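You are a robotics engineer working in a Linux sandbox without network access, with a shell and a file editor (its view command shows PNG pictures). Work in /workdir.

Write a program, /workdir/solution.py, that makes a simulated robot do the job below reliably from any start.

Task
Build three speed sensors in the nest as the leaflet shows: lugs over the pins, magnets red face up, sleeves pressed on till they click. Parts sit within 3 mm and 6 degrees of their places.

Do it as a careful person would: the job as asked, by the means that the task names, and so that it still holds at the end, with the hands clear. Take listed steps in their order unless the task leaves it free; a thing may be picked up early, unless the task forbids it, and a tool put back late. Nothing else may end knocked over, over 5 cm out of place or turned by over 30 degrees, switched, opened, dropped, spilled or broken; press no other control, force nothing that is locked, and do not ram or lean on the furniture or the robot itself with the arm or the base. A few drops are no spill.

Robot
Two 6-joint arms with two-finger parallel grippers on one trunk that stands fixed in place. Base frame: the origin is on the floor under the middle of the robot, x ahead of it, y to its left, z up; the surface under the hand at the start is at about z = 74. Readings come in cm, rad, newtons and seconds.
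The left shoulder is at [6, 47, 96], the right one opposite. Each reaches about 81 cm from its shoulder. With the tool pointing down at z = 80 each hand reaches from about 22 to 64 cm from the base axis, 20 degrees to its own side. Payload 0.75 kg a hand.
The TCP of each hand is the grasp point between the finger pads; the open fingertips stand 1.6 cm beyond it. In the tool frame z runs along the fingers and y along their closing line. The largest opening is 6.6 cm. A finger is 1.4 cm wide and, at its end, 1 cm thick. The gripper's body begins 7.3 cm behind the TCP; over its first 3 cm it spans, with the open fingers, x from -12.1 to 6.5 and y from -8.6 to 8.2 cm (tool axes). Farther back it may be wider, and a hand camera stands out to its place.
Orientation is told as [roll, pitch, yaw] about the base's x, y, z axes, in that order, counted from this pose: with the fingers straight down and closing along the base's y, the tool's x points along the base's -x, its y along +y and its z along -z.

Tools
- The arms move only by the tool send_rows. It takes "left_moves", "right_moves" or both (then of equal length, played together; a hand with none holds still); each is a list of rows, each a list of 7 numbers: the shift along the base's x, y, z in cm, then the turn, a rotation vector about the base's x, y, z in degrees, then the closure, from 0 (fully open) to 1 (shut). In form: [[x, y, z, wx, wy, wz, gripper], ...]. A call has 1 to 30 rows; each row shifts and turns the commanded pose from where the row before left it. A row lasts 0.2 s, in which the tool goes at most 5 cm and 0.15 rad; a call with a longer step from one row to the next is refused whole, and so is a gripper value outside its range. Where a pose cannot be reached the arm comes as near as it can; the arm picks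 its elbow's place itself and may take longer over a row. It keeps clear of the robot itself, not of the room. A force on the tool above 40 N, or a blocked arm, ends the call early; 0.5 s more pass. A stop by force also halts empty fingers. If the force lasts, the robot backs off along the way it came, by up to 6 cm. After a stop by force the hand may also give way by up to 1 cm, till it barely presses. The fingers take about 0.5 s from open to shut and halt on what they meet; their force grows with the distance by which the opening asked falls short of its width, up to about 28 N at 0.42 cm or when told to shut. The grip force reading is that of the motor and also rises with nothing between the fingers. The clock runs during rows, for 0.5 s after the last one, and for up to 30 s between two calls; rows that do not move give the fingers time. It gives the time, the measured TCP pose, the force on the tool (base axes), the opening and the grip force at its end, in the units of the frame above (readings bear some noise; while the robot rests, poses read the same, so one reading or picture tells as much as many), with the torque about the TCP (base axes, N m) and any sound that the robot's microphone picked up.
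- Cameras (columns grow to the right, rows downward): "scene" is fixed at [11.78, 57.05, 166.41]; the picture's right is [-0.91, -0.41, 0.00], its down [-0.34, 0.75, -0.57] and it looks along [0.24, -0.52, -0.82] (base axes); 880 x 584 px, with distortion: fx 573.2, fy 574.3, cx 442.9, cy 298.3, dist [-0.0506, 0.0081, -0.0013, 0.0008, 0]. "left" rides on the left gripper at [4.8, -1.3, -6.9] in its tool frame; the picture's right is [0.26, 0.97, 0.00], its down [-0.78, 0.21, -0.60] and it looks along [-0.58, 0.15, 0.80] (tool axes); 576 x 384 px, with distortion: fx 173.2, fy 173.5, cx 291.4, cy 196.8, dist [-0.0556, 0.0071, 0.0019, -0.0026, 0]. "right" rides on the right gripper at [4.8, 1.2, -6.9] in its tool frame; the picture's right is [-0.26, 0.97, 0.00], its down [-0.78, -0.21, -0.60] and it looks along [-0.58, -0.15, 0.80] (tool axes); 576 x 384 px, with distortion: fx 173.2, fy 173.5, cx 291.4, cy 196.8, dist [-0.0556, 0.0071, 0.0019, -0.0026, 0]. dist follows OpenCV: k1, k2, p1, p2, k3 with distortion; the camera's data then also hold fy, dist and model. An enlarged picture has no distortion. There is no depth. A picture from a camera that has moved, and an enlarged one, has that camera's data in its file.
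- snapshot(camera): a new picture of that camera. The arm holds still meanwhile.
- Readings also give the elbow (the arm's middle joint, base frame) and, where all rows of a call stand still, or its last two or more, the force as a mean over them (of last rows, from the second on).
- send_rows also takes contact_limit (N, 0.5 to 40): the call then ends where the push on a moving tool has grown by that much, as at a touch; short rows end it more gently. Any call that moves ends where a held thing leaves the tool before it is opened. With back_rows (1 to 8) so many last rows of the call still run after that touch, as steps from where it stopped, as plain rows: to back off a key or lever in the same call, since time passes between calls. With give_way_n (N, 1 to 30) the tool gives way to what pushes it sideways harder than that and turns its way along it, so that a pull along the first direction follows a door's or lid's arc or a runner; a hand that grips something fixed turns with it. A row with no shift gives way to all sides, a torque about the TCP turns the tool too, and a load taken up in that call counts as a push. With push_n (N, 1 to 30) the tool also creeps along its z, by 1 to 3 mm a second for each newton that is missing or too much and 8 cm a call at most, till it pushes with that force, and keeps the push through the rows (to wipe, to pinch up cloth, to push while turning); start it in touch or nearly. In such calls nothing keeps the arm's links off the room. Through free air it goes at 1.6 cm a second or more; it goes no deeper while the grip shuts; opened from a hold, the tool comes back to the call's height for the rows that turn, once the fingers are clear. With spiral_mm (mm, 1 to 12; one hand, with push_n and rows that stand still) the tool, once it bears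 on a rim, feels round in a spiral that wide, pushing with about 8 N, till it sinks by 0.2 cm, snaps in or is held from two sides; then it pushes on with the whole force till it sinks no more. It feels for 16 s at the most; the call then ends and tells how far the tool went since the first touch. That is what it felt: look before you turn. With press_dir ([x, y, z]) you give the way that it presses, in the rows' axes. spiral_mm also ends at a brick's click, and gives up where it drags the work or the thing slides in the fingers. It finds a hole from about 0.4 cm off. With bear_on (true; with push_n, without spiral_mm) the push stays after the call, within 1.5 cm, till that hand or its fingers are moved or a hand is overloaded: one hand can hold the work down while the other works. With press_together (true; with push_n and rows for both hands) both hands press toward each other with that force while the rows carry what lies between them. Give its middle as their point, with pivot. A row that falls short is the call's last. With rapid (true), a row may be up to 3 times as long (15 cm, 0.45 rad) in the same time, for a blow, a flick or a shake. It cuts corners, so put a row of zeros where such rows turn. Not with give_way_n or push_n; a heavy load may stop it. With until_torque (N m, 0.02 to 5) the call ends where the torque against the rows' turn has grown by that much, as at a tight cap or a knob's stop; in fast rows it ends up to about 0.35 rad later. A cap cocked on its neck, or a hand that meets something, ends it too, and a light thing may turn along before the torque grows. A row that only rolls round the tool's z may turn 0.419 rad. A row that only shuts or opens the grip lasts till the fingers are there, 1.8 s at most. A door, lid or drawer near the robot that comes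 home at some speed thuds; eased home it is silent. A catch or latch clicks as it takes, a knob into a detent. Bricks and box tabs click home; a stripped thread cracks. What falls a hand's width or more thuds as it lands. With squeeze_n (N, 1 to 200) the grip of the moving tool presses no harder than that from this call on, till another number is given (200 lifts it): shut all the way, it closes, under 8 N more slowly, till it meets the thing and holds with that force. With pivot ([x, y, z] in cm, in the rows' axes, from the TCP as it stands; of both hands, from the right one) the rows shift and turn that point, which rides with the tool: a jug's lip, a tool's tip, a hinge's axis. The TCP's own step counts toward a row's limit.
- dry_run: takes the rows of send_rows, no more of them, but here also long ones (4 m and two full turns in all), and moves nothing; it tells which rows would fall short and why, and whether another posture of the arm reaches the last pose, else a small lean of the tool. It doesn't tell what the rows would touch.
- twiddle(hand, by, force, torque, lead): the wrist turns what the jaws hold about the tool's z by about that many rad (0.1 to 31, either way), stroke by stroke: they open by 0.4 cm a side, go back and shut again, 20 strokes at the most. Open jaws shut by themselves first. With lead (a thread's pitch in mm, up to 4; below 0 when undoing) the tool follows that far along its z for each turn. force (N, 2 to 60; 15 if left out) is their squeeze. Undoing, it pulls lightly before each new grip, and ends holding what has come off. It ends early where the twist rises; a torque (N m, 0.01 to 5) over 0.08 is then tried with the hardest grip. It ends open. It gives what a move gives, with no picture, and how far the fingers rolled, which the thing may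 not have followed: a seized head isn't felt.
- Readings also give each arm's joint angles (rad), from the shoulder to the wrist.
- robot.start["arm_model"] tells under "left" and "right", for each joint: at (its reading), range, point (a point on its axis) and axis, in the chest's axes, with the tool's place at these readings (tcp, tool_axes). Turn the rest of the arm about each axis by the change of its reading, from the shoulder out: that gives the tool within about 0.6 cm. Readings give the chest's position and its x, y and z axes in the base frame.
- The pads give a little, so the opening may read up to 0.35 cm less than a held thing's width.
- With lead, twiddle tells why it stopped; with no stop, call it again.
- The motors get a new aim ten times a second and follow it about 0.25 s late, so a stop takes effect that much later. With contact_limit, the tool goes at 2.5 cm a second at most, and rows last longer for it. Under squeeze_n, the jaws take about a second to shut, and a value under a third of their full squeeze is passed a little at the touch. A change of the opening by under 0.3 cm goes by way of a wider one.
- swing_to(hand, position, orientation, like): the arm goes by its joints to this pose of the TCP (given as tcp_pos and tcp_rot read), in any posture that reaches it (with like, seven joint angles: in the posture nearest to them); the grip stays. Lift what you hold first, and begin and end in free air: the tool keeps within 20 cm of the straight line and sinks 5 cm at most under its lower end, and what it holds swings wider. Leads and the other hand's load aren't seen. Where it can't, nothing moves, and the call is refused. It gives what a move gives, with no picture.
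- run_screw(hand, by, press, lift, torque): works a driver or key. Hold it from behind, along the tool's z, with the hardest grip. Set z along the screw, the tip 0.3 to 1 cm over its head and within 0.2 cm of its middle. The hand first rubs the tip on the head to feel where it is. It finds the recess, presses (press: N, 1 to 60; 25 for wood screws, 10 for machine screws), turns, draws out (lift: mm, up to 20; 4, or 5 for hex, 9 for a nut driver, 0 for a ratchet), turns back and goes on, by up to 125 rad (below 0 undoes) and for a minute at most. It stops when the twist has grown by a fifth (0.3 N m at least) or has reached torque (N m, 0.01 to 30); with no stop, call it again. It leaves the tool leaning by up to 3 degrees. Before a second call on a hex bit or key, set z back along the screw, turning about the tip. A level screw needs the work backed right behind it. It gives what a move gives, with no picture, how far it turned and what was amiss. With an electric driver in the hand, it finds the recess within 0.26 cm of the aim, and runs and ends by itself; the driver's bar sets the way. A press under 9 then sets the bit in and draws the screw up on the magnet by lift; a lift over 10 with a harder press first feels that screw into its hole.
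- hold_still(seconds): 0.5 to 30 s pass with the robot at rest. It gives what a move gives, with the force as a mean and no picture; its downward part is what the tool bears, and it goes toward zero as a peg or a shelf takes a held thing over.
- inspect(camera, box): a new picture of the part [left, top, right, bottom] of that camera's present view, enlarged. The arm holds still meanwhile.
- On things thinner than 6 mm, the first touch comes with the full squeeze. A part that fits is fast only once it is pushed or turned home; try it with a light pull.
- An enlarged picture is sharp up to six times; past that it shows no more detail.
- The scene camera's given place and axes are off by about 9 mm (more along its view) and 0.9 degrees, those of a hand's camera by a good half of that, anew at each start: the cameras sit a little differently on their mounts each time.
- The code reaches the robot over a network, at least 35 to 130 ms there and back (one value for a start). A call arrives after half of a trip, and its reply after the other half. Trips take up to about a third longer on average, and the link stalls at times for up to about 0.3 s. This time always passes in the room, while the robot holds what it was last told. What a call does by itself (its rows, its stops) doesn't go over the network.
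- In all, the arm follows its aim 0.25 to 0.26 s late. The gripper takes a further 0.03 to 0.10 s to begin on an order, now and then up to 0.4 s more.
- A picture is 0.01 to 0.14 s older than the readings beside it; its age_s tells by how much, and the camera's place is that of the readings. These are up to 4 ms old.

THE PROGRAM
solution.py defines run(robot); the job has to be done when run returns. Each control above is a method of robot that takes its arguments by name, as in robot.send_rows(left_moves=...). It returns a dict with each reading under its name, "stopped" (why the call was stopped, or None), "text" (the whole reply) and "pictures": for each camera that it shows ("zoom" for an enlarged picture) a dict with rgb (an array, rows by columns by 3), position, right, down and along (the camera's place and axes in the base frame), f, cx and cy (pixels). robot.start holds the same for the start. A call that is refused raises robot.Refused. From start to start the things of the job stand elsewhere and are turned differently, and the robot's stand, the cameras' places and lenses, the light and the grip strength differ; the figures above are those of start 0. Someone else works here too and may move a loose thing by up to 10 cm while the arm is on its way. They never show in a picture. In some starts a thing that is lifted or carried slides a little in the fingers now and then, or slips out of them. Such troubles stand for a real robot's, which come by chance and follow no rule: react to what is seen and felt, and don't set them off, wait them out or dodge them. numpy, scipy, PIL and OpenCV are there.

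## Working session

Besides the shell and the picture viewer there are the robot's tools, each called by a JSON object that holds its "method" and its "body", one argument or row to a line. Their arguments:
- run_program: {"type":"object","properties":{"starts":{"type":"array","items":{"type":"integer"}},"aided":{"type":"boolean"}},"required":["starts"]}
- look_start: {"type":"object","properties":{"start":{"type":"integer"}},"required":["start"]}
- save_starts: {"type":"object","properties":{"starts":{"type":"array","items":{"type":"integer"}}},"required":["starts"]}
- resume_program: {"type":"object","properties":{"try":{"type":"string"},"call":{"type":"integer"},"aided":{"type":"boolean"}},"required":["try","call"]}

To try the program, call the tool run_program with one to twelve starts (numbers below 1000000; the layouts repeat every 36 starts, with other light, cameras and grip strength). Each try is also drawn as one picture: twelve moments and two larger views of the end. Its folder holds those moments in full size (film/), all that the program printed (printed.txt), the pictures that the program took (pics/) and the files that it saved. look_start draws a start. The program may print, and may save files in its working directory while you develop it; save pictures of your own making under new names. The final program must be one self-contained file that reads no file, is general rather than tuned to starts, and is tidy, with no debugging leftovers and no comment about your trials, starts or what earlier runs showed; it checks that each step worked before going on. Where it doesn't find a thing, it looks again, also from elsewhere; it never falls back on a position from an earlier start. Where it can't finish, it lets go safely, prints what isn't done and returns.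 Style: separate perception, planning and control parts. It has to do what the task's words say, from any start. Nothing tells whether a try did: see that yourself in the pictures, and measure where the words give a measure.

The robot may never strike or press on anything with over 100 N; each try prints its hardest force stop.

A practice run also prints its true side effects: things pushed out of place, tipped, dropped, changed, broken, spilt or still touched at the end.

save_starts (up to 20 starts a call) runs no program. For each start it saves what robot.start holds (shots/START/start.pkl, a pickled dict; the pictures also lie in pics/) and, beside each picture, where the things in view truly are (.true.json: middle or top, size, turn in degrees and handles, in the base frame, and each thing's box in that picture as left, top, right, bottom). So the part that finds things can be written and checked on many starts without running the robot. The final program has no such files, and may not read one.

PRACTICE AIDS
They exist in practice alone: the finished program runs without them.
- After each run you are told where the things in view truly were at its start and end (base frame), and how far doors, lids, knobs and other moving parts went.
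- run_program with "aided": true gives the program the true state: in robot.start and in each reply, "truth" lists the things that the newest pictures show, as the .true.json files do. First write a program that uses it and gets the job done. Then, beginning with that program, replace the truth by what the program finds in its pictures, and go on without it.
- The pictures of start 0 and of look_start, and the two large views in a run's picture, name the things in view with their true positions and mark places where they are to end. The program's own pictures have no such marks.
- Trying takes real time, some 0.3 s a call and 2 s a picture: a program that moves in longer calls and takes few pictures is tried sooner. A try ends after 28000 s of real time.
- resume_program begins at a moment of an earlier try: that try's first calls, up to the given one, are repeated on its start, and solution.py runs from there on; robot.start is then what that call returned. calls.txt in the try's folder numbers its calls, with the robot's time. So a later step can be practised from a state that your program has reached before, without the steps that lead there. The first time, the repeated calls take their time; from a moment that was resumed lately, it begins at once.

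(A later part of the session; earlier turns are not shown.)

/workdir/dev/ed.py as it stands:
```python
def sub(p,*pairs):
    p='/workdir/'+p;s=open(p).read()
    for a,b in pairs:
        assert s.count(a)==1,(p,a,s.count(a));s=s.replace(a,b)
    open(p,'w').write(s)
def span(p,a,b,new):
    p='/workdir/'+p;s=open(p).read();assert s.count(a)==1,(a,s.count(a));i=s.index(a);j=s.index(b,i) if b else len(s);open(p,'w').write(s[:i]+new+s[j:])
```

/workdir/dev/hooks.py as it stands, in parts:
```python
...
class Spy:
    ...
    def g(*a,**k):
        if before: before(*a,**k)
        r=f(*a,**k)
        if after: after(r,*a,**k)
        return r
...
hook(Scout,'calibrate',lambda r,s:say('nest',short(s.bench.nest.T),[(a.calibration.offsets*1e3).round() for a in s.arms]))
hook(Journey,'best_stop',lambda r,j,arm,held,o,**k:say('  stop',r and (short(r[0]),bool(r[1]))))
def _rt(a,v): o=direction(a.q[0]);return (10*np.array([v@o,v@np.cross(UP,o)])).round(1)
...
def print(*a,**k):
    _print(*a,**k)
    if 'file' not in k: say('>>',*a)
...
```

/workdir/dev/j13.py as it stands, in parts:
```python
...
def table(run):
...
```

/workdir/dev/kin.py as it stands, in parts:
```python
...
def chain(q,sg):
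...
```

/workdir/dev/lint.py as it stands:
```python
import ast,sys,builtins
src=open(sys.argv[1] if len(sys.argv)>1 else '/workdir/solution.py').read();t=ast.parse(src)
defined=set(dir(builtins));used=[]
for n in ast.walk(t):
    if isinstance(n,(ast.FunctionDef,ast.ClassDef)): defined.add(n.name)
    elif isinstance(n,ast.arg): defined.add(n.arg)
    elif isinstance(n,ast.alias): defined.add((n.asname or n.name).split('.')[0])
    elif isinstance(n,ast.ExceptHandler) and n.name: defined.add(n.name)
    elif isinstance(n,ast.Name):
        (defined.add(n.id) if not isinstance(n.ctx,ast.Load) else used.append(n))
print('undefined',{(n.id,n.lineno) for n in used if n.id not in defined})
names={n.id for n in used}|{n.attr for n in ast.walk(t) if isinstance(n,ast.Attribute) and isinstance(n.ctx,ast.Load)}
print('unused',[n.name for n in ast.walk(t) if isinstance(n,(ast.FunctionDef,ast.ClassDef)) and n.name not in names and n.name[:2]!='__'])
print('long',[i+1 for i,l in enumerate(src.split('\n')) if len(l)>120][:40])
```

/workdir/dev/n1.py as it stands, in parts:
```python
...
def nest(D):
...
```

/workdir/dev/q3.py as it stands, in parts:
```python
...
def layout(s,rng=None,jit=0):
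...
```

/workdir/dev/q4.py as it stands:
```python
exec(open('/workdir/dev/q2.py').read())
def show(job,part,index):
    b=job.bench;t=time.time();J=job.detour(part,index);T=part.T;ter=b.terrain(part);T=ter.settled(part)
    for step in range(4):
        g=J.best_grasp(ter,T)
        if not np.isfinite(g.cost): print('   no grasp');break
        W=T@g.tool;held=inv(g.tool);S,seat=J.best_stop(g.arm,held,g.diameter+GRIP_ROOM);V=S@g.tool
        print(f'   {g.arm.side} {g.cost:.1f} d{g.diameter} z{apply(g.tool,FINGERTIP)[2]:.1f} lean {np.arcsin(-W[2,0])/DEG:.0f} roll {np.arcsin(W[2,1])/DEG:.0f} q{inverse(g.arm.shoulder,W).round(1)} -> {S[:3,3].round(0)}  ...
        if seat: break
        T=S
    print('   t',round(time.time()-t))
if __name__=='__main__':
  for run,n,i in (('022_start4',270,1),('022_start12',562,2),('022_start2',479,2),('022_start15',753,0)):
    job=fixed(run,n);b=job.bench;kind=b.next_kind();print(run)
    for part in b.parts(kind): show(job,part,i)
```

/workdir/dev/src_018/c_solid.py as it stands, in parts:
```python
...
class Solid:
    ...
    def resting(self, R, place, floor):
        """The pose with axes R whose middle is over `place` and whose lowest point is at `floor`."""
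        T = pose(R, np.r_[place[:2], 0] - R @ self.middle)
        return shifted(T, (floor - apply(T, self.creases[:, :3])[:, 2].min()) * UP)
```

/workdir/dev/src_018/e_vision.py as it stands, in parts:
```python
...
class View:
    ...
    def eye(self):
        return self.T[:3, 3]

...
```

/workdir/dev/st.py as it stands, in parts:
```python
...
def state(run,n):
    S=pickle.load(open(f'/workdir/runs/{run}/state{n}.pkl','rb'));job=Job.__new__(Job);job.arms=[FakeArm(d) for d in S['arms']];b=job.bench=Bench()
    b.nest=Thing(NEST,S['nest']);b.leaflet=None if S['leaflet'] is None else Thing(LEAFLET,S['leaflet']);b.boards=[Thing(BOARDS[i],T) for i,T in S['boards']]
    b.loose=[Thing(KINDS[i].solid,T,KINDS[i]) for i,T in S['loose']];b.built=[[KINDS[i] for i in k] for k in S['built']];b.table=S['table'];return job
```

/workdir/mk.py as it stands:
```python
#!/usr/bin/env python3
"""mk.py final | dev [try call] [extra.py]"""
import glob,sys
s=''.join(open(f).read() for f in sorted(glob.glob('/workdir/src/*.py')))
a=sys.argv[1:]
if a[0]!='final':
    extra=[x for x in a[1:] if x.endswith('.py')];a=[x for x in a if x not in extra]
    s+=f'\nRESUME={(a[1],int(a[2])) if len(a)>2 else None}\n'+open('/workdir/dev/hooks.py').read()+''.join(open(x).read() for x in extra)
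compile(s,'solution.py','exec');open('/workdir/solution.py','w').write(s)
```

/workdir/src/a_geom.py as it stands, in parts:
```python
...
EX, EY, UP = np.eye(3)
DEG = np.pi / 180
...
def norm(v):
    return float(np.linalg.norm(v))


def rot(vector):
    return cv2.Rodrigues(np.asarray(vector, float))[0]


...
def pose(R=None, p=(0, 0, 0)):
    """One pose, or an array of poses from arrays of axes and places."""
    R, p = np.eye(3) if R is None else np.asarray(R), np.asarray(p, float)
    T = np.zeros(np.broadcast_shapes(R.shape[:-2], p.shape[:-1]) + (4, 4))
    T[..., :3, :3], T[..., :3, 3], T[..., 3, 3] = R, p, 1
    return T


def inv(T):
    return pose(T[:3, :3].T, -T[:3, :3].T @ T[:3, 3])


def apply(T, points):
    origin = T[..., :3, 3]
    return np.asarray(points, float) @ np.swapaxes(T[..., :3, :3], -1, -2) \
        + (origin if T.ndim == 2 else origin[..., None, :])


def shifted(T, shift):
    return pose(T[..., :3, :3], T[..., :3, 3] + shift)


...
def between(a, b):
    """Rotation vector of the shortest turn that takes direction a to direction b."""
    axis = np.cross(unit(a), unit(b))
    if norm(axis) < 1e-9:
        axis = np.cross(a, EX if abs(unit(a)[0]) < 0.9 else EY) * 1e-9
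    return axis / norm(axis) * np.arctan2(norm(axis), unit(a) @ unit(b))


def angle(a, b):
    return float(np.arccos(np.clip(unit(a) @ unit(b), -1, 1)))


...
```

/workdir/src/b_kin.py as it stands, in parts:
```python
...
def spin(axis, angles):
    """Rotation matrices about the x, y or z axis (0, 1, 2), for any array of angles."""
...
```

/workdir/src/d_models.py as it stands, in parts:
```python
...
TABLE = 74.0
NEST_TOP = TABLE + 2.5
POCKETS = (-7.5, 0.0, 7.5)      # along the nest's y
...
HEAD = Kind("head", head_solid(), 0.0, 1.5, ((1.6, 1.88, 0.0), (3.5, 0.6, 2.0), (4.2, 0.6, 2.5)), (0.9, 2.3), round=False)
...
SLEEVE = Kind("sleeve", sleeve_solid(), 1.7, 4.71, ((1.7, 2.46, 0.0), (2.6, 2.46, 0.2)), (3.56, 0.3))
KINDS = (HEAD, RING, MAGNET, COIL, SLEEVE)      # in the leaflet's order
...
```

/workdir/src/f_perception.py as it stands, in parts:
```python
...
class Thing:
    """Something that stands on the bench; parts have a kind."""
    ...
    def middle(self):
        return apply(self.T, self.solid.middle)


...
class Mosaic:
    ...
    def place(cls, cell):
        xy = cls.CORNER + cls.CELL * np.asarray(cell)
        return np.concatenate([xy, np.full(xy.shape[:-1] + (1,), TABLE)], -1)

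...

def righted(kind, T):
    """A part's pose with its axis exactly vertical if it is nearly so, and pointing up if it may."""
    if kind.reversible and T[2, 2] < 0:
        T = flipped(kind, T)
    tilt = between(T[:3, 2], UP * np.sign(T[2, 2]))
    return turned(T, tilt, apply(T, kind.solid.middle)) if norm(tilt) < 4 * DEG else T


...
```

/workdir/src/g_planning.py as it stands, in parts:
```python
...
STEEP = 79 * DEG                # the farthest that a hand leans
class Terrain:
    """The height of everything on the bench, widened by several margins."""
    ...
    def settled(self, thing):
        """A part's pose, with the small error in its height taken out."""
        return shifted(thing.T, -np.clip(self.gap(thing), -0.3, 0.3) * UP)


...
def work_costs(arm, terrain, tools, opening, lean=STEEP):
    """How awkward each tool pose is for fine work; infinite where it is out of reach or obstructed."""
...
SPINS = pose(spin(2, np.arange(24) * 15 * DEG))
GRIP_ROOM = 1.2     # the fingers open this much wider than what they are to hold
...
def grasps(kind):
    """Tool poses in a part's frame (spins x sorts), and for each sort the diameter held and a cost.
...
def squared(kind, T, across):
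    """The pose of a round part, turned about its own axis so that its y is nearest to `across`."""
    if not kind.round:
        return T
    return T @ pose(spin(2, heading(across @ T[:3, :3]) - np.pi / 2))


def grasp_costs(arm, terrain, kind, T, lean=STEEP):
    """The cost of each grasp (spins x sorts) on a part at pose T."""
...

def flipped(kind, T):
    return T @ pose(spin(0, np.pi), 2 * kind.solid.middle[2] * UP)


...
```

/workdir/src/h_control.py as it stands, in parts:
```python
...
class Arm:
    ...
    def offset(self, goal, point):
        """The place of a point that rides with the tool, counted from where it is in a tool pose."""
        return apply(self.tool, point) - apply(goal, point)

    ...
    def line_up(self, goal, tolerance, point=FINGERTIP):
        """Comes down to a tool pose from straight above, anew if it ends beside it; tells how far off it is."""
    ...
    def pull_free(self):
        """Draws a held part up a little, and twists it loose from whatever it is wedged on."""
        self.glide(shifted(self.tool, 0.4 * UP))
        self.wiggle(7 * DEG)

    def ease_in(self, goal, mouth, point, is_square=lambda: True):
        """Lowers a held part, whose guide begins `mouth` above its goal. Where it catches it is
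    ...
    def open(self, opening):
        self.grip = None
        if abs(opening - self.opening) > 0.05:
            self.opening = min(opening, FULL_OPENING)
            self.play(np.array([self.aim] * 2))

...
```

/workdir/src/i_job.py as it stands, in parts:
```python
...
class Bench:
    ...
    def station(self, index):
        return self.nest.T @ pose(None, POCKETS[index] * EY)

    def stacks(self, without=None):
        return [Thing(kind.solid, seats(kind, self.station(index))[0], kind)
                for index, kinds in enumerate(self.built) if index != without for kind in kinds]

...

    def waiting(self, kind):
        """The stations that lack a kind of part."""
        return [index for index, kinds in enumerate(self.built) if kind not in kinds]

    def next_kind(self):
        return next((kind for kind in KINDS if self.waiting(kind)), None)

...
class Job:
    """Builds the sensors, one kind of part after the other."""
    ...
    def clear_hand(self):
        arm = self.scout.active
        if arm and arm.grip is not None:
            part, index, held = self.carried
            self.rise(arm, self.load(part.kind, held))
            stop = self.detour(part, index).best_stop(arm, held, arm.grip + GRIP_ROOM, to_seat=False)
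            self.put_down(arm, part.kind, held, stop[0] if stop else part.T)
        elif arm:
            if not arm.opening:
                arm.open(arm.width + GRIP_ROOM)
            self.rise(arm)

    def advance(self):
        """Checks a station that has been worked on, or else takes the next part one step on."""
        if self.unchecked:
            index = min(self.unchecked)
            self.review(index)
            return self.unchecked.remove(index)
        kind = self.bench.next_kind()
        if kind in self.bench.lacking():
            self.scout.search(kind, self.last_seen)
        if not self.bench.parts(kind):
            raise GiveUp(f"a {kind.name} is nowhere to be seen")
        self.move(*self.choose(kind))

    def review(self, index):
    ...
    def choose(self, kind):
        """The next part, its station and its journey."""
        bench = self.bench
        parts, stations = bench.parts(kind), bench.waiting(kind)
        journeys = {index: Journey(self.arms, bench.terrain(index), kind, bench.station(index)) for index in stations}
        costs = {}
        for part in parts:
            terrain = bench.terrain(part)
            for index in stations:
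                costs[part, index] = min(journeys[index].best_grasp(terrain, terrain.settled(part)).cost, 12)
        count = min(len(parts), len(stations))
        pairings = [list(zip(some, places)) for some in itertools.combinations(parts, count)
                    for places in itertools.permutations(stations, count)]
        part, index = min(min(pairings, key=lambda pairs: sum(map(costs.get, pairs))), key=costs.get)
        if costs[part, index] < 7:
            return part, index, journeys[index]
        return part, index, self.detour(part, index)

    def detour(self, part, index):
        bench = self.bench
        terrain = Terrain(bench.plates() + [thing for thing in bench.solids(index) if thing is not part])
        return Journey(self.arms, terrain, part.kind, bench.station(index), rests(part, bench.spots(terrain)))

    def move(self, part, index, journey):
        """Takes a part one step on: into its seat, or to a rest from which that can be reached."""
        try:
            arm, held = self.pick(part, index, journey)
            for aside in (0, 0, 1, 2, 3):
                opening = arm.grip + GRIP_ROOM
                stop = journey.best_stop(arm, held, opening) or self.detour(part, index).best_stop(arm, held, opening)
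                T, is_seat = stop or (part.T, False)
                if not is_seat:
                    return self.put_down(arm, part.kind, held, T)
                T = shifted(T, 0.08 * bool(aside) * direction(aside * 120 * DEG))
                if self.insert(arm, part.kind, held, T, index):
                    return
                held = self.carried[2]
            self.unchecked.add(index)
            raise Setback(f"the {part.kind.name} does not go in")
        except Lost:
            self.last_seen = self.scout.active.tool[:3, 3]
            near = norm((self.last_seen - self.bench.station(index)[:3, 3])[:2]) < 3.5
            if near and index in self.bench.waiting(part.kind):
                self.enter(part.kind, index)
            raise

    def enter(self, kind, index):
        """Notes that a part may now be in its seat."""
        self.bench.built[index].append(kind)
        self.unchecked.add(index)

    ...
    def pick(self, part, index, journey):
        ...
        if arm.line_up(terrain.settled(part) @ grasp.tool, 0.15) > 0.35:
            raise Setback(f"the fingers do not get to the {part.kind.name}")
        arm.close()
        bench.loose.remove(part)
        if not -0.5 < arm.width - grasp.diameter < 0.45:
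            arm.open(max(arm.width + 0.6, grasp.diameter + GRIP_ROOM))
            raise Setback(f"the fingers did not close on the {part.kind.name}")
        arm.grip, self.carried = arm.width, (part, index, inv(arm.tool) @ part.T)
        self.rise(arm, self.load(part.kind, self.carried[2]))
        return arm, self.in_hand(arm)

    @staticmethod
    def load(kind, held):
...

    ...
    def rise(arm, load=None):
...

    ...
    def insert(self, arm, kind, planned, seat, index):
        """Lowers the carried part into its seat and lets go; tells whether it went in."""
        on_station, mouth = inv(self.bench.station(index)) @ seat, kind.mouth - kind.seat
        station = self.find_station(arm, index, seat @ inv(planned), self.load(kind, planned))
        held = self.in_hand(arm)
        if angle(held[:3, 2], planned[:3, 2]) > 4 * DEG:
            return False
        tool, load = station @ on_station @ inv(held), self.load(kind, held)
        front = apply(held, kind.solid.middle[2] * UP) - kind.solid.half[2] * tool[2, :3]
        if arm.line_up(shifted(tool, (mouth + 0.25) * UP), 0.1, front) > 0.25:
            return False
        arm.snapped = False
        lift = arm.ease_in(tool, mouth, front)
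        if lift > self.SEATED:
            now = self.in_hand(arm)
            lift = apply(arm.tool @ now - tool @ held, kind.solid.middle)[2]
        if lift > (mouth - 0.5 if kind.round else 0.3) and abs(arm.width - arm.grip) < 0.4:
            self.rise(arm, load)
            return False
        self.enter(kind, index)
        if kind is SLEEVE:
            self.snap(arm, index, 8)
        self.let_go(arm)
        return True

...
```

```bash
cd /workdir && cat > /tmp/e1.py <<'EOF'
exec(open('/workdir/dev/ed.py').read())
span('src/g_planning.py','def flipped(kind, T):',None,'''def grip_cost(arms, terrain, part):
    """The cost of the easiest grasp on a loose part."""
    T = squared(part.kind, terrain.settled(part), np.cross(UP, part.T[:3, 2]) + 1e-6 * EY)
    return min(grasp_costs(arm, terrain, part.kind, T).min() for arm in arms)


@dataclass
class Stop:
    """A pose that a part may be taken to: its seat, or a rest on the way, which has a cost."""
    T: np.ndarray
    terrain: Terrain
    cost: float = 0.0

    @property
    def lean(self):
        return STEEP if self.cost else 56 * DEG


def seats(kind, station, terrain):
    seat = station @ pose(None, kind.seat * UP)
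    flipped = seat @ pose(spin(0, np.pi), 2 * kind.solid.middle[2] * UP)
    return [Stop(T, terrain) for T in ([seat, flipped] if kind.reversible else [seat])]


def rests(part, spots, terrain):
    kind, turns = part.kind, SPINS[::2, :3, :3]
    if kind.round:
        ways = [(np.eye(3), 0), (spin(0, np.pi), 0.5), *((R @ spin(1, np.pi / 2), 2) for R in turns)]
    else:
        lying = rot(between([0.288, np.copysign(0.913, part.T[2, 1]), -0.287], UP))     # on flange, lug and pole
        ways = [(R, 0) for R in turns] + [(R @ lying, 2) for R in turns if part.T[2, 2] < 0.8]
    return [Stop(kind.solid.resting(R, spot, TABLE), terrain, 4 + cost + risk)
            for spot, cost in spots for R, risk in ways]


@dataclass
class Grasp:
    cost: float
    arm: object
    tool: np.ndarray        # in the part's frame
    diameter: float


class Journey:
    """The cheapest ways for a part into its seat, from stop to stop.

    handling: the cost of each arm, stop and sort of grasp; onward: the cost from each stop to the seat.
    """

    def __init__(self, arms, kind, stops):
        self.arms, self.kind, self.stops = arms, kind, stops
        self.handling = np.array([[grasp_costs(arm, stop.terrain, kind, stop.T, stop.lean).min(0) for stop in stops]
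                                  for arm in arms])
        fees = np.array([stop.cost for stop in stops])
        self.onward = np.where(fees > 0, np.inf, 0)
        for _ in range(2):
            self.onward = np.where(fees > 0, fees + (self.handling + self.in_hand()[:, None]).min((0, 2)), 0)

    def in_hand(self):
        """For each arm and sort of grasp, the cost to the seat once the part is lifted."""
        return (self.handling + self.onward[:, None]).min(1) + grasps(self.kind)[2]

    def postponed(self):
        """This journey, with a rest as its next stop."""
        self.onward[self.onward == 0] = np.inf
        return self

    def best_grasp(self, terrain, T, near=None):
        """The best grasp on a part at T, or the best one that is much like the grasp `near`."""
        tools, diameters, _ = grasps(self.kind)
        square = squared(self.kind, T, np.cross(UP, T[:3, 2]) + 1e-6 * EY)
        tools, options = inv(T) @ square @ tools, []
        for arm, in_hand in zip(self.arms, self.in_hand()):
            if near is None or near.arm is arm:
                costs = grasp_costs(arm, terrain, self.kind, square) + in_hand
                if near is not None:
                    costs += np.linalg.norm((tools - near.tool)[..., :3, :3], axis=(2, 3))
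                best = np.unravel_index(costs.argmin(), costs.shape)
                options.append(Grasp(costs[best], arm, tools[best], diameters[best[1]]))
        return min(options, key=lambda grasp: grasp.cost)

    def best_stop(self, arm, held, opening):
        """Where to take a part that sits at `held` in the tool's frame: its pose there, and whether
        that is its seat; None if there is no such place."""
        tools = (SPINS if self.kind.round else SPINS[:1]) @ inv(squared(self.kind, held, EY))
        costs = self.onward[:, None] + [
            work_costs(arm, stop.terrain, shifted(stop.T @ tools, 0.2 * UP), opening, stop.lean) for stop in self.stops]
        row, turn = np.unravel_index(costs.argmin(), costs.shape)
        stop = self.stops[row]
        return (stop.T @ tools[turn] @ held, not stop.cost) if np.isfinite(costs[row, turn]) else None
''')
span('src/i_job.py','    def stacks(self, without=None):','    def waiting(self, kind):','''    def stack(self, index, kinds):
        return [Thing(kind.solid, self.station(index) @ pose(None, kind.seat * UP), kind) for kind in kinds]

    def plates(self):
        return [thing for thing in (self.nest, *self.boards) if thing]

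    def solids(self, *without):
        """All but the plates, leaving out some loose parts or the stacks of some stations."""
        stacks = [self.stack(index, kinds) for index, kinds in enumerate(self.built) if index not in without]
        return [thing for thing in itertools.chain([self.leaflet], self.loose, *stacks) if thing not in (None, *without)]

    def terrain(self, *without):
        return Terrain(self.plates() + self.solids(*without))

    def outlook(self, *without):
        """The terrain as it would be with the sensors built."""
        sensors = [thing for index in range(len(POCKETS)) for thing in self.stack(index, (HEAD, SLEEVE))]
        return Terrain(self.plates() + self.solids(*without) + sensors)

''')
sub('src/i_job.py',
('''            stop = self.detour(part, index).best_stop(arm, held, arm.grip + GRIP_ROOM, to_seat=False)
''','''            stop = self.detour(part, index).postponed().best_stop(arm, held, arm.grip + GRIP_ROOM)
'''),
('''        self.move(*self.choose(kind))
''','''        early = self.hemmed_in() if kind is HEAD else None
        self.move(*(self.clearance(early) if early else self.choose(kind)))
'''),
('''        journeys = {index: Journey(self.arms, bench.terrain(index), kind, bench.station(index)) for index in stations}
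''','''        journeys = {index: Journey(self.arms, kind, seats(kind, bench.station(index), bench.terrain(index)))
                    for index in stations}
'''),
('''        return part, index, self.detour(part, index)

    def detour(self, part, index):
        bench = self.bench
        terrain = Terrain(bench.plates() + [thing for thing in bench.solids(index) if thing is not part])
        return Journey(self.arms, terrain, part.kind, bench.station(index), rests(part, bench.spots(terrain)))
''','''        journey = self.detour(part, index)
        obstacle = self.obstacle(part, journey)
        return self.clearance(obstacle) if obstacle else (part, index, journey)

    def detour(self, part, index):
        """A part's journey by way of rests on the table."""
        bench, kind, outlook = self.bench, part.kind, self.bench.outlook(part)
        stops = seats(kind, bench.station(index), bench.terrain(part, index)) + rests(part, bench.spots(outlook), outlook)
        journey = Journey(self.arms, kind, stops)
        return journey if kind is bench.next_kind() else journey.postponed()

    def clearance(self, part):
        """The part, a station and a journey for getting that part out of its present place."""
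        index = min(self.bench.waiting(part.kind), key=lambda k: norm(self.bench.station(k)[:3, 3] - part.middle))
        return part, index, self.detour(part, index)

    def hemmed_in(self):
        """A part that is much easier to grip now than it will be when its turn comes, if there is one."""
        bench = self.bench
        for part in bench.loose:
            if part.kind is not HEAD and norm(part.middle - bench.nest.T[:3, 3]) < 24:
                gone = [other for other in bench.loose if KINDS.index(other.kind) < KINDS.index(part.kind)]
                later = grip_cost(self.arms, bench.outlook(part, *gone), part)
                if later > 6 and grip_cost(self.arms, bench.terrain(part), part) < later - 2:
                    return part
        return None

    def obstacle(self, part, journey):
        """A loose part that can be gripped and keeps the fingers from the given one, if there is one."""
        bench = self.bench

        def cost(*without):
            terrain = bench.terrain(part, *without)
            return journey.best_grasp(terrain, terrain.settled(part)).cost

        near = [other for other in bench.loose if other is not part and norm(other.middle - part.middle) < 14]
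        if np.isinf(cost()):
            for other in sorted(near, key=lambda other: norm(other.middle - part.middle)):
                if np.isfinite(cost(*near) + grip_cost(self.arms, bench.terrain(other), other)) and bench.waiting(other.kind):
                    return other
        return None
'''),
('''            if near and index in self.bench.waiting(part.kind):
''','''            if near and part.kind is self.bench.next_kind() and index in self.bench.waiting(part.kind):
'''),
('''        self.rise(arm, self.load(part.kind, self.carried[2]))
        return arm, self.in_hand(arm)
''','''        if part.kind.round and part.middle[2] > NEST_TOP + 1.3:
            arm.pull_free()
        self.rise(arm, self.load(part.kind, self.carried[2]))
        return arm, self.in_hand(arm)
'''))
span('src/i_job.py','        if arm.line_up(shifted(tool, (mouth + 0.25) * UP), 0.1, front) > 0.25:','        self.enter(kind, index)\n        if kind is SLEEVE','''        if arm.line_up(shifted(tool, (mouth + 0.25) * UP), 0.12, front) > 0.25:
            return False
        arm.snapped = False
        arm.ease_in(tool, mouth, front, lambda: angle(self.in_hand(arm)[:3, 2], held[:3, 2]) < 5 * DEG)
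        now = self.in_hand(arm) if arm.offset(tool, front)[2] > self.SEATED else held
        *aside, lift = apply(arm.tool @ now - tool @ held, kind.solid.middle)
        cocked = lift > 0.3 and angle(now[:3, 2], held[:3, 2]) > 8 * DEG
        if cocked or norm(aside) > 0.4 or lift > (mouth - 0.5 if kind.round else 0.3):
            if abs(arm.width - arm.grip) < 0.4:
                if kind.round and lift < mouth - 0.2:
                    arm.pull_free()
                self.rise(arm, load)
                return False
''')
sub('dev/hooks.py',("lambda r,j,arm,held,o,**k:","lambda r,j,arm,held,o:"))
EOF
python3 /tmp/e1.py && grep -n "seats(\|flipped(\|\.stacks(" src/*.py; grep -n "class Thing" -B1 -A12 src/*.py; grep -n "def apply" -A6 src/a_geom.py; grep -n "def shifted" -A6 src/a_geom.py; cat dev/core.py
```

```text
src/f_perception.py:228:        T = flipped(kind, T)
src/g_planning.py:235:def seats(kind, station, terrain):
src/i_job.py:345:        journeys = {index: Journey(self.arms, kind, seats(kind, bench.station(index), bench.terrain(index)))
src/i_job.py:365:        stops = seats(kind, bench.station(index), bench.terrain(part, index)) + rests(part, bench.spots(outlook), outlook)
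src/f_perception.py-7-@dataclass(eq=False)
src/f_perception.py:8:class Thing:
src/f_perception.py-9-    """Something that stands on the bench; parts have a kind."""
src/f_perception.py-10-    solid: Solid
src/f_perception.py-11-    T: np.ndarray
src/f_perception.py-12-    kind: Kind = None
src/f_perception.py-13-
src/f_perception.py-14-    @property
src/f_perception.py-15-    def middle(self):
src/f_perception.py-16-        return apply(self.T, self.solid.middle)
src/f_perception.py-17-
src/f_perception.py-18-
src/f_perception.py-19-def white_balance(rgb):
src/f_perception.py-20-    """Gains that give the table, the background of this picture, its usual blue."""
49:def apply(T, points):
50-    origin = T[..., :3, 3]
51-    return np.asarray(points, float) @ np.swapaxes(T[..., :3, :3], -1, -2) \
52-        + (origin if T.ndim == 2 else origin[..., None, :])
53-
54-
55-def shifted(T, shift):
55:def shifted(T, shift):
56-    return pose(T[..., :3, :3], T[..., :3, 3] + shift)
57-
58-
59-def turned(T, vector, about):
60-    R = rot(vector)
61-    return pose(R @ T[:3, :3], about + R @ (T[:3, 3] - about))
import pickle,json,glob,time,sys
from PIL import Image
for f in sorted(glob.glob('/workdir/src/*.py')): exec(compile(open(f).read(),f,'exec'))
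np.set_printoptions(precision=3,suppress=True,linewidth=170)
def sheet(ims,cols,out='/tmp/m.png'):
    h=max(i.shape[0] for i in ims);w=max(i.shape[1] for i in ims)
    W=np.zeros((h*((len(ims)+cols-1)//cols),w*cols,3),np.uint8)
    for k,i in enumerate(ims): W[k//cols*h:k//cols*h+i.shape[0],k%cols*w:k%cols*w+i.shape[1]]=i
    Image.fromarray(W).save(out)
def draw(v,solid,T,k=1,crop=None,text=None,im=None,col=(255,255,0)):
    if im is None: im=cv2.resize((255*(v.image.clip(0,255)/255.)**.7).astype(np.uint8),None,fx=k,fy=k,interpolation=cv2.INTER_CUBIC)
    L=v.local(apply(T,solid.edges(apply(inv(T),v.eye))[:,:3]))
    for u in v.pixels(L[v.sees(L)]): cv2.circle(im,tuple(np.round(((u+.5)*k-.5)*16).astype(int)),14,col,-1,cv2.LINE_AA,4)
    if crop:
        c=v.pixels(v.local(apply(T,solid.middle)))*k;im=cv2.getRectSubPix(im,(crop,crop),tuple(map(float,c)))
    if text: cv2.putText(im,text,(3,14),0,.45,(255,0,255),1)
    return im
SH={'left':np.array([6,47.,96]),'right':np.array([6,-47.,96])}
def campose(p):
    u,_,v=np.linalg.svd(np.array([p['right'],p['down'],p['along']]).T);return pose(u@v,p['position'])
def load2(run,want=lambda t:True):
    log=pickle.load(open(f'/workdir/runs/{run}/log.pkl','rb'));o=[];n=2;F=sorted(glob.glob(f'/workdir/runs/{run}/pics/*.png'));st=log[0][2]
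    M={h:inv(pose(Rotation.from_euler('xyz',st[h+'_tcp_rot']).as_matrix()@DOWN,st[h+'_tcp_pos']))@campose(st['pictures'][h]) for h in SH}
    for k,c,d in log:
        if k in('move','start'): last=d;continue
        n+=1
        if k.startswith('zoom') and want(d['tag']):
            p=d['pictures']['zoom'];h=k[5:];v=View(dict(p,rgb=np.array(Image.open(F[n]).convert('RGB'))),campose(p));v.hand=h;v.width=last[h+'_width'];v.tag=d['tag']
            v.q=inverse(SH[h],v.T@inv(M[h]));v.M=M[h];o.append(v)
    return o
```

```bash
cd /workdir && sed -n 218,232p src/f_perception.py && cat > /tmp/e2.py <<'EOF'
exec(open('/workdir/dev/ed.py').read())
sub('src/f_perception.py',('def righted(kind, T):','''def flipped(kind, T):
    return T @ pose(spin(0, np.pi), 2 * kind.solid.middle[2] * UP)


def righted(kind, T):'''))
sub('src/g_planning.py',('''    flipped = seat @ pose(spin(0, np.pi), 2 * kind.solid.middle[2] * UP)
    return [Stop(T, terrain) for T in ([seat, flipped] if kind.reversible else [seat])]''','''    return [Stop(T, terrain) for T in ([seat, flipped(kind, seat)] if kind.reversible else [seat])]'''))
span('src/i_job.py','        near = [other for other in bench.loose if other is not part and norm(other.middle - part.middle) < 14]','    def move(self','''        if np.isinf(cost()):
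            for other in sorted(bench.loose, key=lambda other: norm(other.middle - part.middle))[1:5]:
                if bench.waiting(other.kind) and cost(other) + grip_cost(self.arms, bench.terrain(other), other) < np.inf:
                    return other
        return None

''')
EOF
python3 /tmp/e2.py; export OMP_NUM_THREADS=1; cat > dev/q5.py <<'EOF'
src=open('/workdir/dev/q3.py').read().split("if __name__")[0]+open('/workdir/dev/q3.py').read().split("if __name__")[1]
exec(open('/workdir/dev/q3.py').read().rsplit("if __name__",1)[0])
for s in range(20):
    job=Job.__new__(Job);job.arms=arms;job.bench=layout(s);job.bench.table=state('022_start0',sorted(int(f[5:-4]) for f in os.listdir('/workdir/runs/022_start0') if f.startswith('state'))[0]).bench.table
    t=time.time();p=job.hemmed_in();t1=time.time()-t
    if p:
        part,index,J=job.clearance(p);ter=job.bench.terrain(p);g=J.best_grasp(ter,ter.settled(p));S=J.best_stop(g.arm,inv(g.tool),g.diameter+GRIP_ROOM) if g.cost<99 else None
        print(s,p.kind.name,(p.middle-job.bench.nest.T[:3,3]).round(1),round(t1,1),round(g.cost,1),S and (S[0][:3,3],S[1]),round(time.time()-t))
EOF
python3 dev/q5.py; python3 dev/q4.py
```

```text
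            fit = hunt(views, kind.solid, poses, 2.4, 0.18, 4 if upright else 8)
            best = max(best, (fit, kind), key=lambda pair: pair[0].merit)
        if best[0].merit > 0.55:
            break
    return best


def righted(kind, T):
    """A part's pose with its axis exactly vertical if it is nearly so, and pointing up if it may."""
    if kind.reversible and T[2, 2] < 0:
        T = flipped(kind, T)
    tilt = between(T[:3, 2], UP * np.sign(T[2, 2]))
    return turned(T, tilt, apply(T, kind.solid.middle)) if norm(tilt) < 4 * DEG else T


2 ring [10.1  3.6 -2.1] 0.2 8.5 (array([30., -6., 74.]), False) 2
7 magnet [10.1  5.4 -2.1] 0.3 6.8 (array([30., -4., 74.]), False) 2
9 sleeve [ 7.9  0.4 -0.7] 0.3 7.0 (array([37.,  6., 74.]), False) 4
13 magnet [10.7  9.3 -2.1] 0.2 7.7 (array([ 30., -12.,  74.]), False) 3
022_start4
   left 20.7 d1.88 z1.6 lean -24 roll -6 q[-1.1  0.7  1.6  0.6  0.6  2.2] -> [39. 34. 76.] tilt 107 lean -24 roll -2 q[-0.3  0.7  1.6 -0.1  1.2 -0.1] False
   left 12.7 d0.6 z3.5 lean -32 roll -2 q[-0.3  0.9  1.4 -0.1  1.5 -0.1] -> [34.  0. 76.] tilt 0 lean 75 roll -0 q[-0.7  0.9  1.7 -1.8  1.1  2.6] False
   right 0.2 d1.88 z1.5 lean 0 roll 0 q[ 1.   0.9  1.  -0.   1.2 -0.5] -> [47. -8. 76.] tilt 0 lean 0 roll 0 q[0.8 0.9 1.  0.  1.3 1.8] True
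   t 12
022_start12
   left 22.4 d1.88 z1.6 lean -24 roll -11 q[-0.4  1.1  0.8 -0.5  1.2 -1. ] -> [31. 36. 76.] tilt 107 lean -24 roll -12 q[-0.1  0.5  2.1 -0.4  0.9 -0. ] False
   left 12.5 d0.6 z3.5 lean -32 roll 2 q[-0.2  0.6  1.9 -0.2  1.2 -0.3] -> [58. 28. 76.] tilt 0 lean 75 roll 0 q[ 0.   1.   1.5 -1.6  1.2  2.4] False
   left 0.1 d1.88 z1.5 lean 8 roll 0 q[-0.3  0.8  1.2  0.   1.  -0.1] -> [46.  5. 76.] tilt 0 lean 8 roll 0 q[-0.8  0.9  1.   0.   1.1 -0. ] True
   t 10
022_start2
   left 7.5 d2.71 z0.4 lean 30 roll 0 q[-0.7  1.2  0.7 -0.   0.7  0.1] -> [46.  4. 77.] tilt 0 lean 30 roll 0 q[-0.7  0.8  1.4 -0.5  0.6  1. ] True
   t 2
022_start15
   left 10.6 d1.7 z0.4 lean 30 roll 0 q[-0.6  1.1  0.9 -0.5  0.8  1. ] -> [39. -6. 74.] tilt 0 lean 30 roll 0 q[-1.1  0.9  1.2  0.3  0.5 -0.5] False
   right 0.0 d1.7 z0.3 lean 0 roll 0 q[ 0.9  0.9  1.2 -0.   1.1  0.1] -> [ 51. -16.  79.] tilt 0 lean -0 roll -0 q[ 0.6  0.9  1.  -0.   1.2  0.1] True
   t 2
```

```bash
cd /workdir && ./mk.py dev && python3 dev/lint.py
```

```text
undefined set()
unused []
long [427, 939, 1574, 1830, 1909, 1939, 2140, 2157, 2158, 2160, 2162, 2165, 2172, 2176, 2181, 2186, 2188, 2194, 2195, 2196, 2208, 2210, 2211, 2222]
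```

{"method": "run_program", "body": {
  "starts": [2,4,9,15,3,7]
}}

```text
start 2: the program ran to its end; ended at 1768 s after 893 calls; force stops 0; side effects: none; picture: runs/026_start2/film.png
truly, at the start (base frame, cm): sensor head middle [31.1, 29.5, 77.2], turned -33.0 degrees; seal ring middle [58.0, -14.9, 74.4], turned -27.0 degrees; ring magnet middle [34.1, 19.6, 74.4], turned -117.0 degrees; copper coil middle [57.0, -38.6, 74.8], turned -49.0 degrees; sensor head middle [34.4, 7.2, 77.2], turned -170.0 degrees; seal ring middle [32.4, -12.1, 74.4], turned -4.0 degrees; ring magnet middle [66.0, 26.6, 74.4], turned 175.0 degrees; copper coil middle [45.7, -15.4, 75.5], turned 30.0 degrees; sensor head middle [55.0, 9.6, 77.2], turned 178.0 degrees; seal ring middle [56.4, 0.6, 74.4], turned 103.0 degrees; ring magnet middle [44.6, 23.1, 75.2], turned -46.0 degrees; copper coil middle [40.8, -47.8, 74.8], turned 176.0 degrees; sensor sleeve middle [50.5, -46.3, 75.8], turned -119.0 degrees; sensor sleeve middle [63.9, -30.1, 75.8], turned -67.0 degrees; sensor sleeve middle [44.5, -33.2, 76.6], turned 148.0 degrees; coil kit board middle [44.5, -30.5, 74.6], turned -90.0 degrees
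truly, at the end (base frame, cm): sensor head middle [45.5, -2.9, 78.2], turned -90.0 degrees; seal ring middle [46.3, -3.0, 77.7], turned -12.0 degrees; ring magnet middle [46.2, 4.6, 79.1], turned -104.0 degrees; copper coil middle [57.0, -38.6, 74.8], turned -49.0 degrees; sensor head middle [45.5, -10.5, 78.2], turned -90.0 degrees; seal ring middle [46.3, -10.6, 77.7], turned -19.0 degrees; ring magnet middle [46.3, -2.9, 79.1], turned 146.0 degrees; copper coil middle [45.7, -15.4, 75.5], turned 30.0 degrees; sensor head middle [45.4, 4.6, 78.2], turned -90.0 degrees; seal ring middle [46.3, 4.6, 77.7], turned 58.0 degrees; ring magnet middle [44.6, 23.1, 75.2], turned -46.0 degrees; copper coil middle [40.8, -47.8, 74.8], turned 176.0 degrees; sensor sleeve middle [50.5, -46.3, 75.8], turned -119.0 degrees; sensor sleeve middle [63.9, -30.1, 75.8], turned -67.0 degrees; sensor sleeve middle [44.5, -33.2, 76.6], turned 148.0 degrees; coil kit board middle [44.5, -30.5, 74.6], turned -90.0 degrees
Setback: there is no room for the fingers
Setback: the fingers do not get to the magnet
Setback: the fingers do not get to the magnet
Setback: the fingers do not get to the magnet
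Setback: the fingers do not get to the magnet
Setback: the fingers do not get to the magnet
Setback: the fingers do not get to the magnet
Setback: the fingers do not get to the magnet
Setback: the fingers do not get to the magnet
Not finished: dev limit
Sensor 1 lacks magnet, coil, sleeve.
Sensor 2 lacks coil, sleeve.
Sensor 3 lacks coil, sleeve.

start 4: the program ran to its end; ended at 1559 s after 926 calls; force stops 0; side effects: none; picture: runs/026_start4/film.png
truly, at the start (base frame, cm): sensor head middle [48.5, 34.0, 77.2], turned 166.0 degrees; seal ring middle [36.1, -27.7, 75.2], turned 50.0 degrees; ring magnet middle [40.4, 6.7, 74.4], turned -53.0 degrees; copper coil middle [54.2, -18.8, 74.8], turned 103.0 degrees; sensor head middle [34.8, 2.7, 74.9], turned -164.0 degrees; seal ring middle [45.1, -27.1, 75.2], turned -16.0 degrees; ring magnet middle [32.1, -10.0, 74.4], turned -11.0 degrees; copper coil middle [59.1, -22.6, 74.8], turned -79.0 degrees; sensor head middle [30.8, 12.0, 77.2], turned 177.0 degrees; seal ring middle [57.2, -35.8, 74.4], turned -66.0 degrees; ring magnet middle [33.8, 28.8, 74.4], turned 153.0 degrees; copper coil middle [40.3, -51.6, 74.8], turned 98.0 degrees; sensor sleeve middle [34.1, -20.3, 75.8], turned 106.0 degrees; sensor sleeve middle [61.2, -41.8, 75.8], turned -25.0 degrees; sensor sleeve middle [47.4, -48.7, 75.8], turned -31.0 degrees; coil kit board middle [44.5, -35.5, 74.6], turned -90.0 degrees
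truly, at the end (base frame, cm): sensor head middle [45.4, -0.5, 78.2], turned -90.0 degrees; seal ring middle [46.3, -15.5, 77.7], turned 93.0 degrees; ring magnet middle [46.3, -0.5, 79.1], turned -23.0 degrees; sensor head middle [45.4, -8.0, 78.1], turned -90.0 degrees; seal ring middle [46.3, -8.0, 77.7], turned -1.0 degrees; ring magnet middle [46.3, -15.4, 79.1], turned -21.0 degrees; sensor head middle [45.5, -15.5, 78.1], turned -90.0 degrees; seal ring middle [46.3, -0.5, 77.7], turned -34.0 degrees; ring magnet middle [46.3, -8.0, 79.1], turned 32.0 degrees; sensor sleeve middle [46.3, -8.0, 79.9], turned 107.0 degrees; sensor sleeve middle [46.3, -0.5, 79.9], turned 7.0 degrees; sensor sleeve middle [46.3, -15.5, 79.9], turned 14.0 degrees; coil kit board middle [44.5, -35.5, 74.6], turned -90.0 degrees; head kit board middle [44.5, 19.5, 75.2], turned -90.0 degrees
Setback: a head is not where it was seen
Sensor 1 is built.
Sensor 2 is built.
Sensor 3 is built.

start 9: the program ran to its end; ended at 2745 s after 1531 calls; force stops 0; side effects: none; picture: runs/026_start9/film.png
truly, at the start (base frame, cm): sensor head middle [51.8, 12.9, 77.2], turned 87.0 degrees; seal ring middle [38.6, -48.4, 74.4], turned 148.0 degrees; ring magnet middle [46.9, 41.2, 74.4], turned 12.0 degrees; copper coil middle [36.7, -31.4, 75.6], turned -177.0 degrees; sensor head middle [36.2, 40.1, 77.2], turned 82.0 degrees; seal ring middle [31.5, -20.9, 74.4], turned -92.0 degrees; ring magnet middle [32.9, 11.0, 74.4], turned 23.0 degrees; copper coil middle [44.4, -47.0, 74.8], turned 165.0 degrees; sensor head middle [46.1, 14.5, 74.9], turned -119.0 degrees; seal ring middle [34.0, -14.3, 74.4], turned 7.0 degrees; ring magnet middle [50.7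, 20.5, 75.2], turned 45.0 degrees; copper coil middle [56.8, -32.1, 74.8], turned -129.0 degrees; sensor sleeve middle [59.2, -2.6, 75.8], turned -15.0 degrees; sensor sleeve middle [68.0, -21.8, 75.8], turned -65.0 degrees; sensor sleeve middle [55.2, -16.5, 75.8], turned 80.0 degrees; head kit board middle [51.9, 26.2, 75.2], turned -91.0 degrees
truly, at the end (base frame, cm): sensor head middle [45.5, 4.6, 78.1], turned -90.0 degrees; seal ring middle [46.2, -10.5, 77.7], turned -168.0 degrees; ring magnet middle [46.3, 4.5, 79.1], turned -22.0 degrees; copper coil middle [46.2, -10.5, 80.3], turned -155.0 degrees; sensor head middle [45.5, -3.0, 78.1], turned -90.0 degrees; seal ring middle [46.3, 4.5, 77.7], turned 29.0 degrees; ring magnet middle [46.2, -10.5, 79.1], turned 7.0 degrees; copper coil middle [46.3, 4.5, 80.3], turned -44.0 degrees; sensor head middle [45.4, -10.5, 78.2], turned -90.0 degrees; seal ring middle [46.3, -3.0, 77.7], turned -37.0 degrees; ring magnet middle [46.3, -3.0, 79.1], turned -1.0 degrees; copper coil middle [46.3, -2.9, 80.3], turned -97.0 degrees; sensor sleeve middle [46.3, 4.6, 79.9], turned 16.0 degrees; sensor sleeve middle [46.3, -3.0, 79.9], turned -32.0 degrees; sensor sleeve middle [46.3, -10.5, 79.9], turned 93.0 degrees; coil kit board middle [44.5, -30.5, 74.6], turned -90.0 degrees
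Setback: the head does not go in
Setback: a head is not where it was seen
Sensor 1 is built.
Sensor 2 is built.
Sensor 3 is built.

start 15: the program ran to its end; ended at 1430 s after 853 calls; force stops 0; side effects: none; picture: runs/026_start15/film.png
truly, at the start (base frame, cm): sensor head middle [62.4, 9.9, 77.2], turned -24.0 degrees; seal ring middle [53.2, -31.5, 75.2], turned 143.0 degrees; ring magnet middle [54.4, 5.5, 74.4], turned -168.0 degrees; copper coil middle [54.1, -47.5, 74.8], turned 119.0 degrees; sensor head middle [63.6, -5.9, 77.2], turned 78.0 degrees; seal ring middle [40.3, -3.0, 74.4], turned 21.0 degrees; ring magnet middle [35.0, 22.3, 74.4], turned 57.0 degrees; copper coil middle [35.0, -30.4, 74.8], turned 3.0 degrees; sensor head middle [51.7, 35.8, 77.2], turned 49.0 degrees; seal ring middle [61.3, -18.9, 74.4], turned -173.0 degrees; ring magnet middle [38.6, 31.2, 74.4], turned 29.0 degrees; copper coil middle [65.9, -15.2, 74.8], turned 27.0 degrees; sensor sleeve middle [57.9, -41.6, 76.6], turned 162.0 degrees; sensor sleeve middle [37.1, -42.3, 75.8], turned -83.0 degrees; sensor sleeve middle [64.8, -37.0, 75.8], turned 162.0 degrees; coil kit board middle [49.5, -35.5, 74.6], turned -90.0 degrees
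truly, at the end (base frame, cm): sensor head middle [50.5, -8.0, 78.2], turned -88.0 degrees; seal ring middle [51.3, -7.9, 77.7], turned -179.0 degrees; ring magnet middle [51.3, -15.5, 79.1], turned 178.0 degrees; copper coil middle [54.1, -47.5, 74.8], turned 119.0 degrees; sensor head middle [50.5, -15.5, 78.2], turned -90.0 degrees; seal ring middle [51.3, -15.5, 77.7], turned 7.0 degrees; ring magnet middle [51.3, -0.5, 79.1], turned 155.0 degrees; copper coil middle [35.0, -30.4, 74.8], turned 3.0 degrees; sensor head middle [50.4, -0.5, 78.2], turned -90.0 degrees; seal ring middle [51.3, -0.6, 77.7], turned -150.0 degrees; ring magnet middle [38.7, -15.9, 74.4], turned 161.0 degrees; copper coil middle [65.9, -15.2, 74.8], turned 27.0 degrees; sensor sleeve middle [57.9, -41.6, 76.6], turned 162.0 degrees; sensor sleeve middle [37.1, -42.3, 75.8], turned -83.0 degrees; sensor sleeve middle [64.8, -37.0, 75.8], turned 162.0 degrees; coil kit board middle [49.5, -35.5, 74.6], turned -90.0 degrees
Sensor 2: the magnet is not in its place.
Setback: a magnet is not where it was seen
Setback: no grip on a magnet leads to its place
Setback: no grip on a magnet leads to its place
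Setback: no grip on a magnet leads to its place
Setback: no grip on a magnet leads to its place
Setback: no grip on a magnet leads to its place
Setback: no grip on a magnet leads to its place
Setback: no grip on a magnet leads to its place
Setback: no grip on a magnet leads to its place
Not finished: dev limit
Sensor 1 lacks coil, sleeve.
Sensor 2 lacks magnet, coil, sleeve.
Sensor 3 lacks coil, sleeve.

start 3: the program ran to its end; ended at 1854 s after 1076 calls; force stops 0; side effects: none; picture: runs/026_start3/film.png
truly, at the start (base frame, cm): sensor head middle [34.0, 25.7, 77.2], turned -4.0 degrees; seal ring middle [56.2, -9.0, 74.4], turned 133.0 degrees; ring magnet middle [57.0, 40.6, 74.4], turned 16.0 degrees; copper coil middle [56.2, 8.2, 74.8], turned -74.0 degrees; sensor head middle [61.3, 7.0, 77.2], turned -24.0 degrees; seal ring middle [34.3, -10.5, 74.4], turned -65.0 degrees; ring magnet middle [53.1, 38.4, 74.4], turned -13.0 degrees; copper coil middle [58.0, -34.7, 74.8], turned -123.0 degrees; sensor head middle [34.2, 11.3, 77.2], turned 171.0 degrees; seal ring middle [43.8, -15.7, 75.0], turned -39.0 degrees; ring magnet middle [40.3, 36.9, 74.4], turned 173.0 degrees; copper coil middle [64.4, -36.7, 74.8], turned -113.0 degrees; sensor sleeve middle [55.0, -27.9, 75.8], turned 166.0 degrees; sensor sleeve middle [30.0, -23.0, 75.2], turned -87.0 degrees; sensor sleeve middle [45.0, -44.7, 75.8], turned -25.0 degrees; head kit board middle [44.5, 24.5, 75.2], turned -90.0 degrees
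truly, at the end (base frame, cm): sensor head middle [45.4, 4.5, 78.2], turned -90.0 degrees; seal ring middle [46.2, -3.0, 77.7], turned 131.0 degrees; ring magnet middle [46.2, -3.1, 79.1], turned 21.0 degrees; copper coil middle [46.2, 4.5, 80.3], turned -61.0 degrees; sensor head middle [45.4, -3.0, 78.1], turned -90.0 degrees; seal ring middle [46.3, 4.6, 77.7], turned -50.0 degrees; ring magnet middle [46.2, 4.6, 79.1], turned -44.0 degrees; copper coil middle [46.4, -10.5, 80.3], turned -94.0 degrees; sensor head middle [45.5, -10.5, 78.1], turned -90.0 degrees; seal ring middle [46.3, -10.5, 77.7], turned 97.0 degrees; ring magnet middle [46.4, -10.5, 79.1], turned -98.0 degrees; copper coil middle [46.2, -3.0, 80.3], turned -82.0 degrees; sensor sleeve middle [46.3, -3.0, 79.9], turned -168.0 degrees; sensor sleeve middle [35.9, 8.7, 75.2], turned 114.0 degrees; sensor sleeve middle [46.4, -10.5, 79.9], turned 20.0 degrees; coil kit board middle [42.1, -29.6, 74.6], turned -87.0 degrees
Setback: sensor 3 does not look as it should
Setback: sensor 3 does not look as it should
Setback: a sleeve is not where it was seen
Setback: sensor 3 does not look as it should
Setback: a sleeve is not where it was seen
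Setback: sensor 3 does not look as it should
Setback: a sleeve is not where it was seen
Setback: the fingers did not close on the sleeve
Setback: sensor 3 does not look as it should
Not finished: dev limit
Sensor 1 is built.
Sensor 2 is built.
Sensor 3 lacks sleeve.

start 7: the program ran to its end; ended at 1814 s after 1003 calls; force stops 1, the hardest at 40 N; side effects: none; picture: runs/026_start7/film.png
truly, at the start (base frame, cm): sensor head middle [51.8, 36.4, 77.2], turned 45.0 degrees; seal ring middle [32.1, 3.0, 74.4], turned -42.0 degrees; ring magnet middle [55.2, 12.2, 74.4], turned -15.0 degrees; copper coil middle [53.9, 6.3, 74.8], turned 97.0 degrees; sensor head middle [42.8, 26.3, 78.0], turned 60.0 degrees; seal ring middle [36.5, -3.1, 74.4], turned -29.0 degrees; ring magnet middle [56.4, 2.4, 74.4], turned -35.0 degrees; copper coil middle [34.0, -15.6, 74.8], turned 88.0 degrees; sensor head middle [33.4, 26.6, 77.2], turned -32.0 degrees; seal ring middle [35.3, -30.7, 75.1], turned 145.0 degrees; ring magnet middle [36.4, 38.1, 74.4], turned 90.0 degrees; copper coil middle [30.0, -37.5, 74.8], turned 25.0 degrees; sensor sleeve middle [60.2, -25.0, 75.8], turned 9.0 degrees; sensor sleeve middle [34.5, -9.6, 75.8], turned -127.0 degrees; sensor sleeve middle [50.2, -43.5, 75.8], turned 73.0 degrees; head kit board middle [44.5, 24.5, 75.2], turned -90.0 degrees
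truly, at the end (base frame, cm): sensor head middle [45.5, -3.0, 78.1], turned -90.0 degrees; seal ring middle [46.3, 4.5, 77.7], turned -28.0 degrees; ring magnet middle [46.4, -3.0, 79.1], turned -19.0 degrees; copper coil middle [46.3, 4.5, 80.3], turned 101.0 degrees; sensor head middle [45.5, -10.5, 78.1], turned -90.0 degrees; seal ring middle [46.3, -10.6, 77.7], turned -12.0 degrees; ring magnet middle [46.4, -10.5, 79.1], turned 67.0 degrees; copper coil middle [46.3, -10.6, 80.3], turned 88.0 degrees; sensor head middle [45.5, 4.5, 78.1], turned -90.0 degrees; seal ring middle [46.3, -3.0, 77.7], turned 0.0 degrees; ring magnet middle [46.4, 4.5, 79.1], turned 133.0 degrees; sensor sleeve middle [46.3, -3.0, 79.9], turned 39.0 degrees; sensor sleeve middle [46.3, 4.5, 79.9], turned -112.0 degrees; sensor sleeve middle [46.3, -10.5, 79.9], turned 118.0 degrees; coil kit board middle [44.5, -30.5, 74.6], turned -90.0 degrees; head kit board middle [44.5, 24.5, 75.2], turned -90.0 degrees
Setback: the left arm was stopped: stopped in row 7 (left hand): the force on the tool passed its limit at 40 N (the readings are from after the stop); the commanded pose is now the measured one
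Setback: a head is not where it was seen
Sensor 1 is built.
Sensor 2 is built.
Sensor 3 is built.
```

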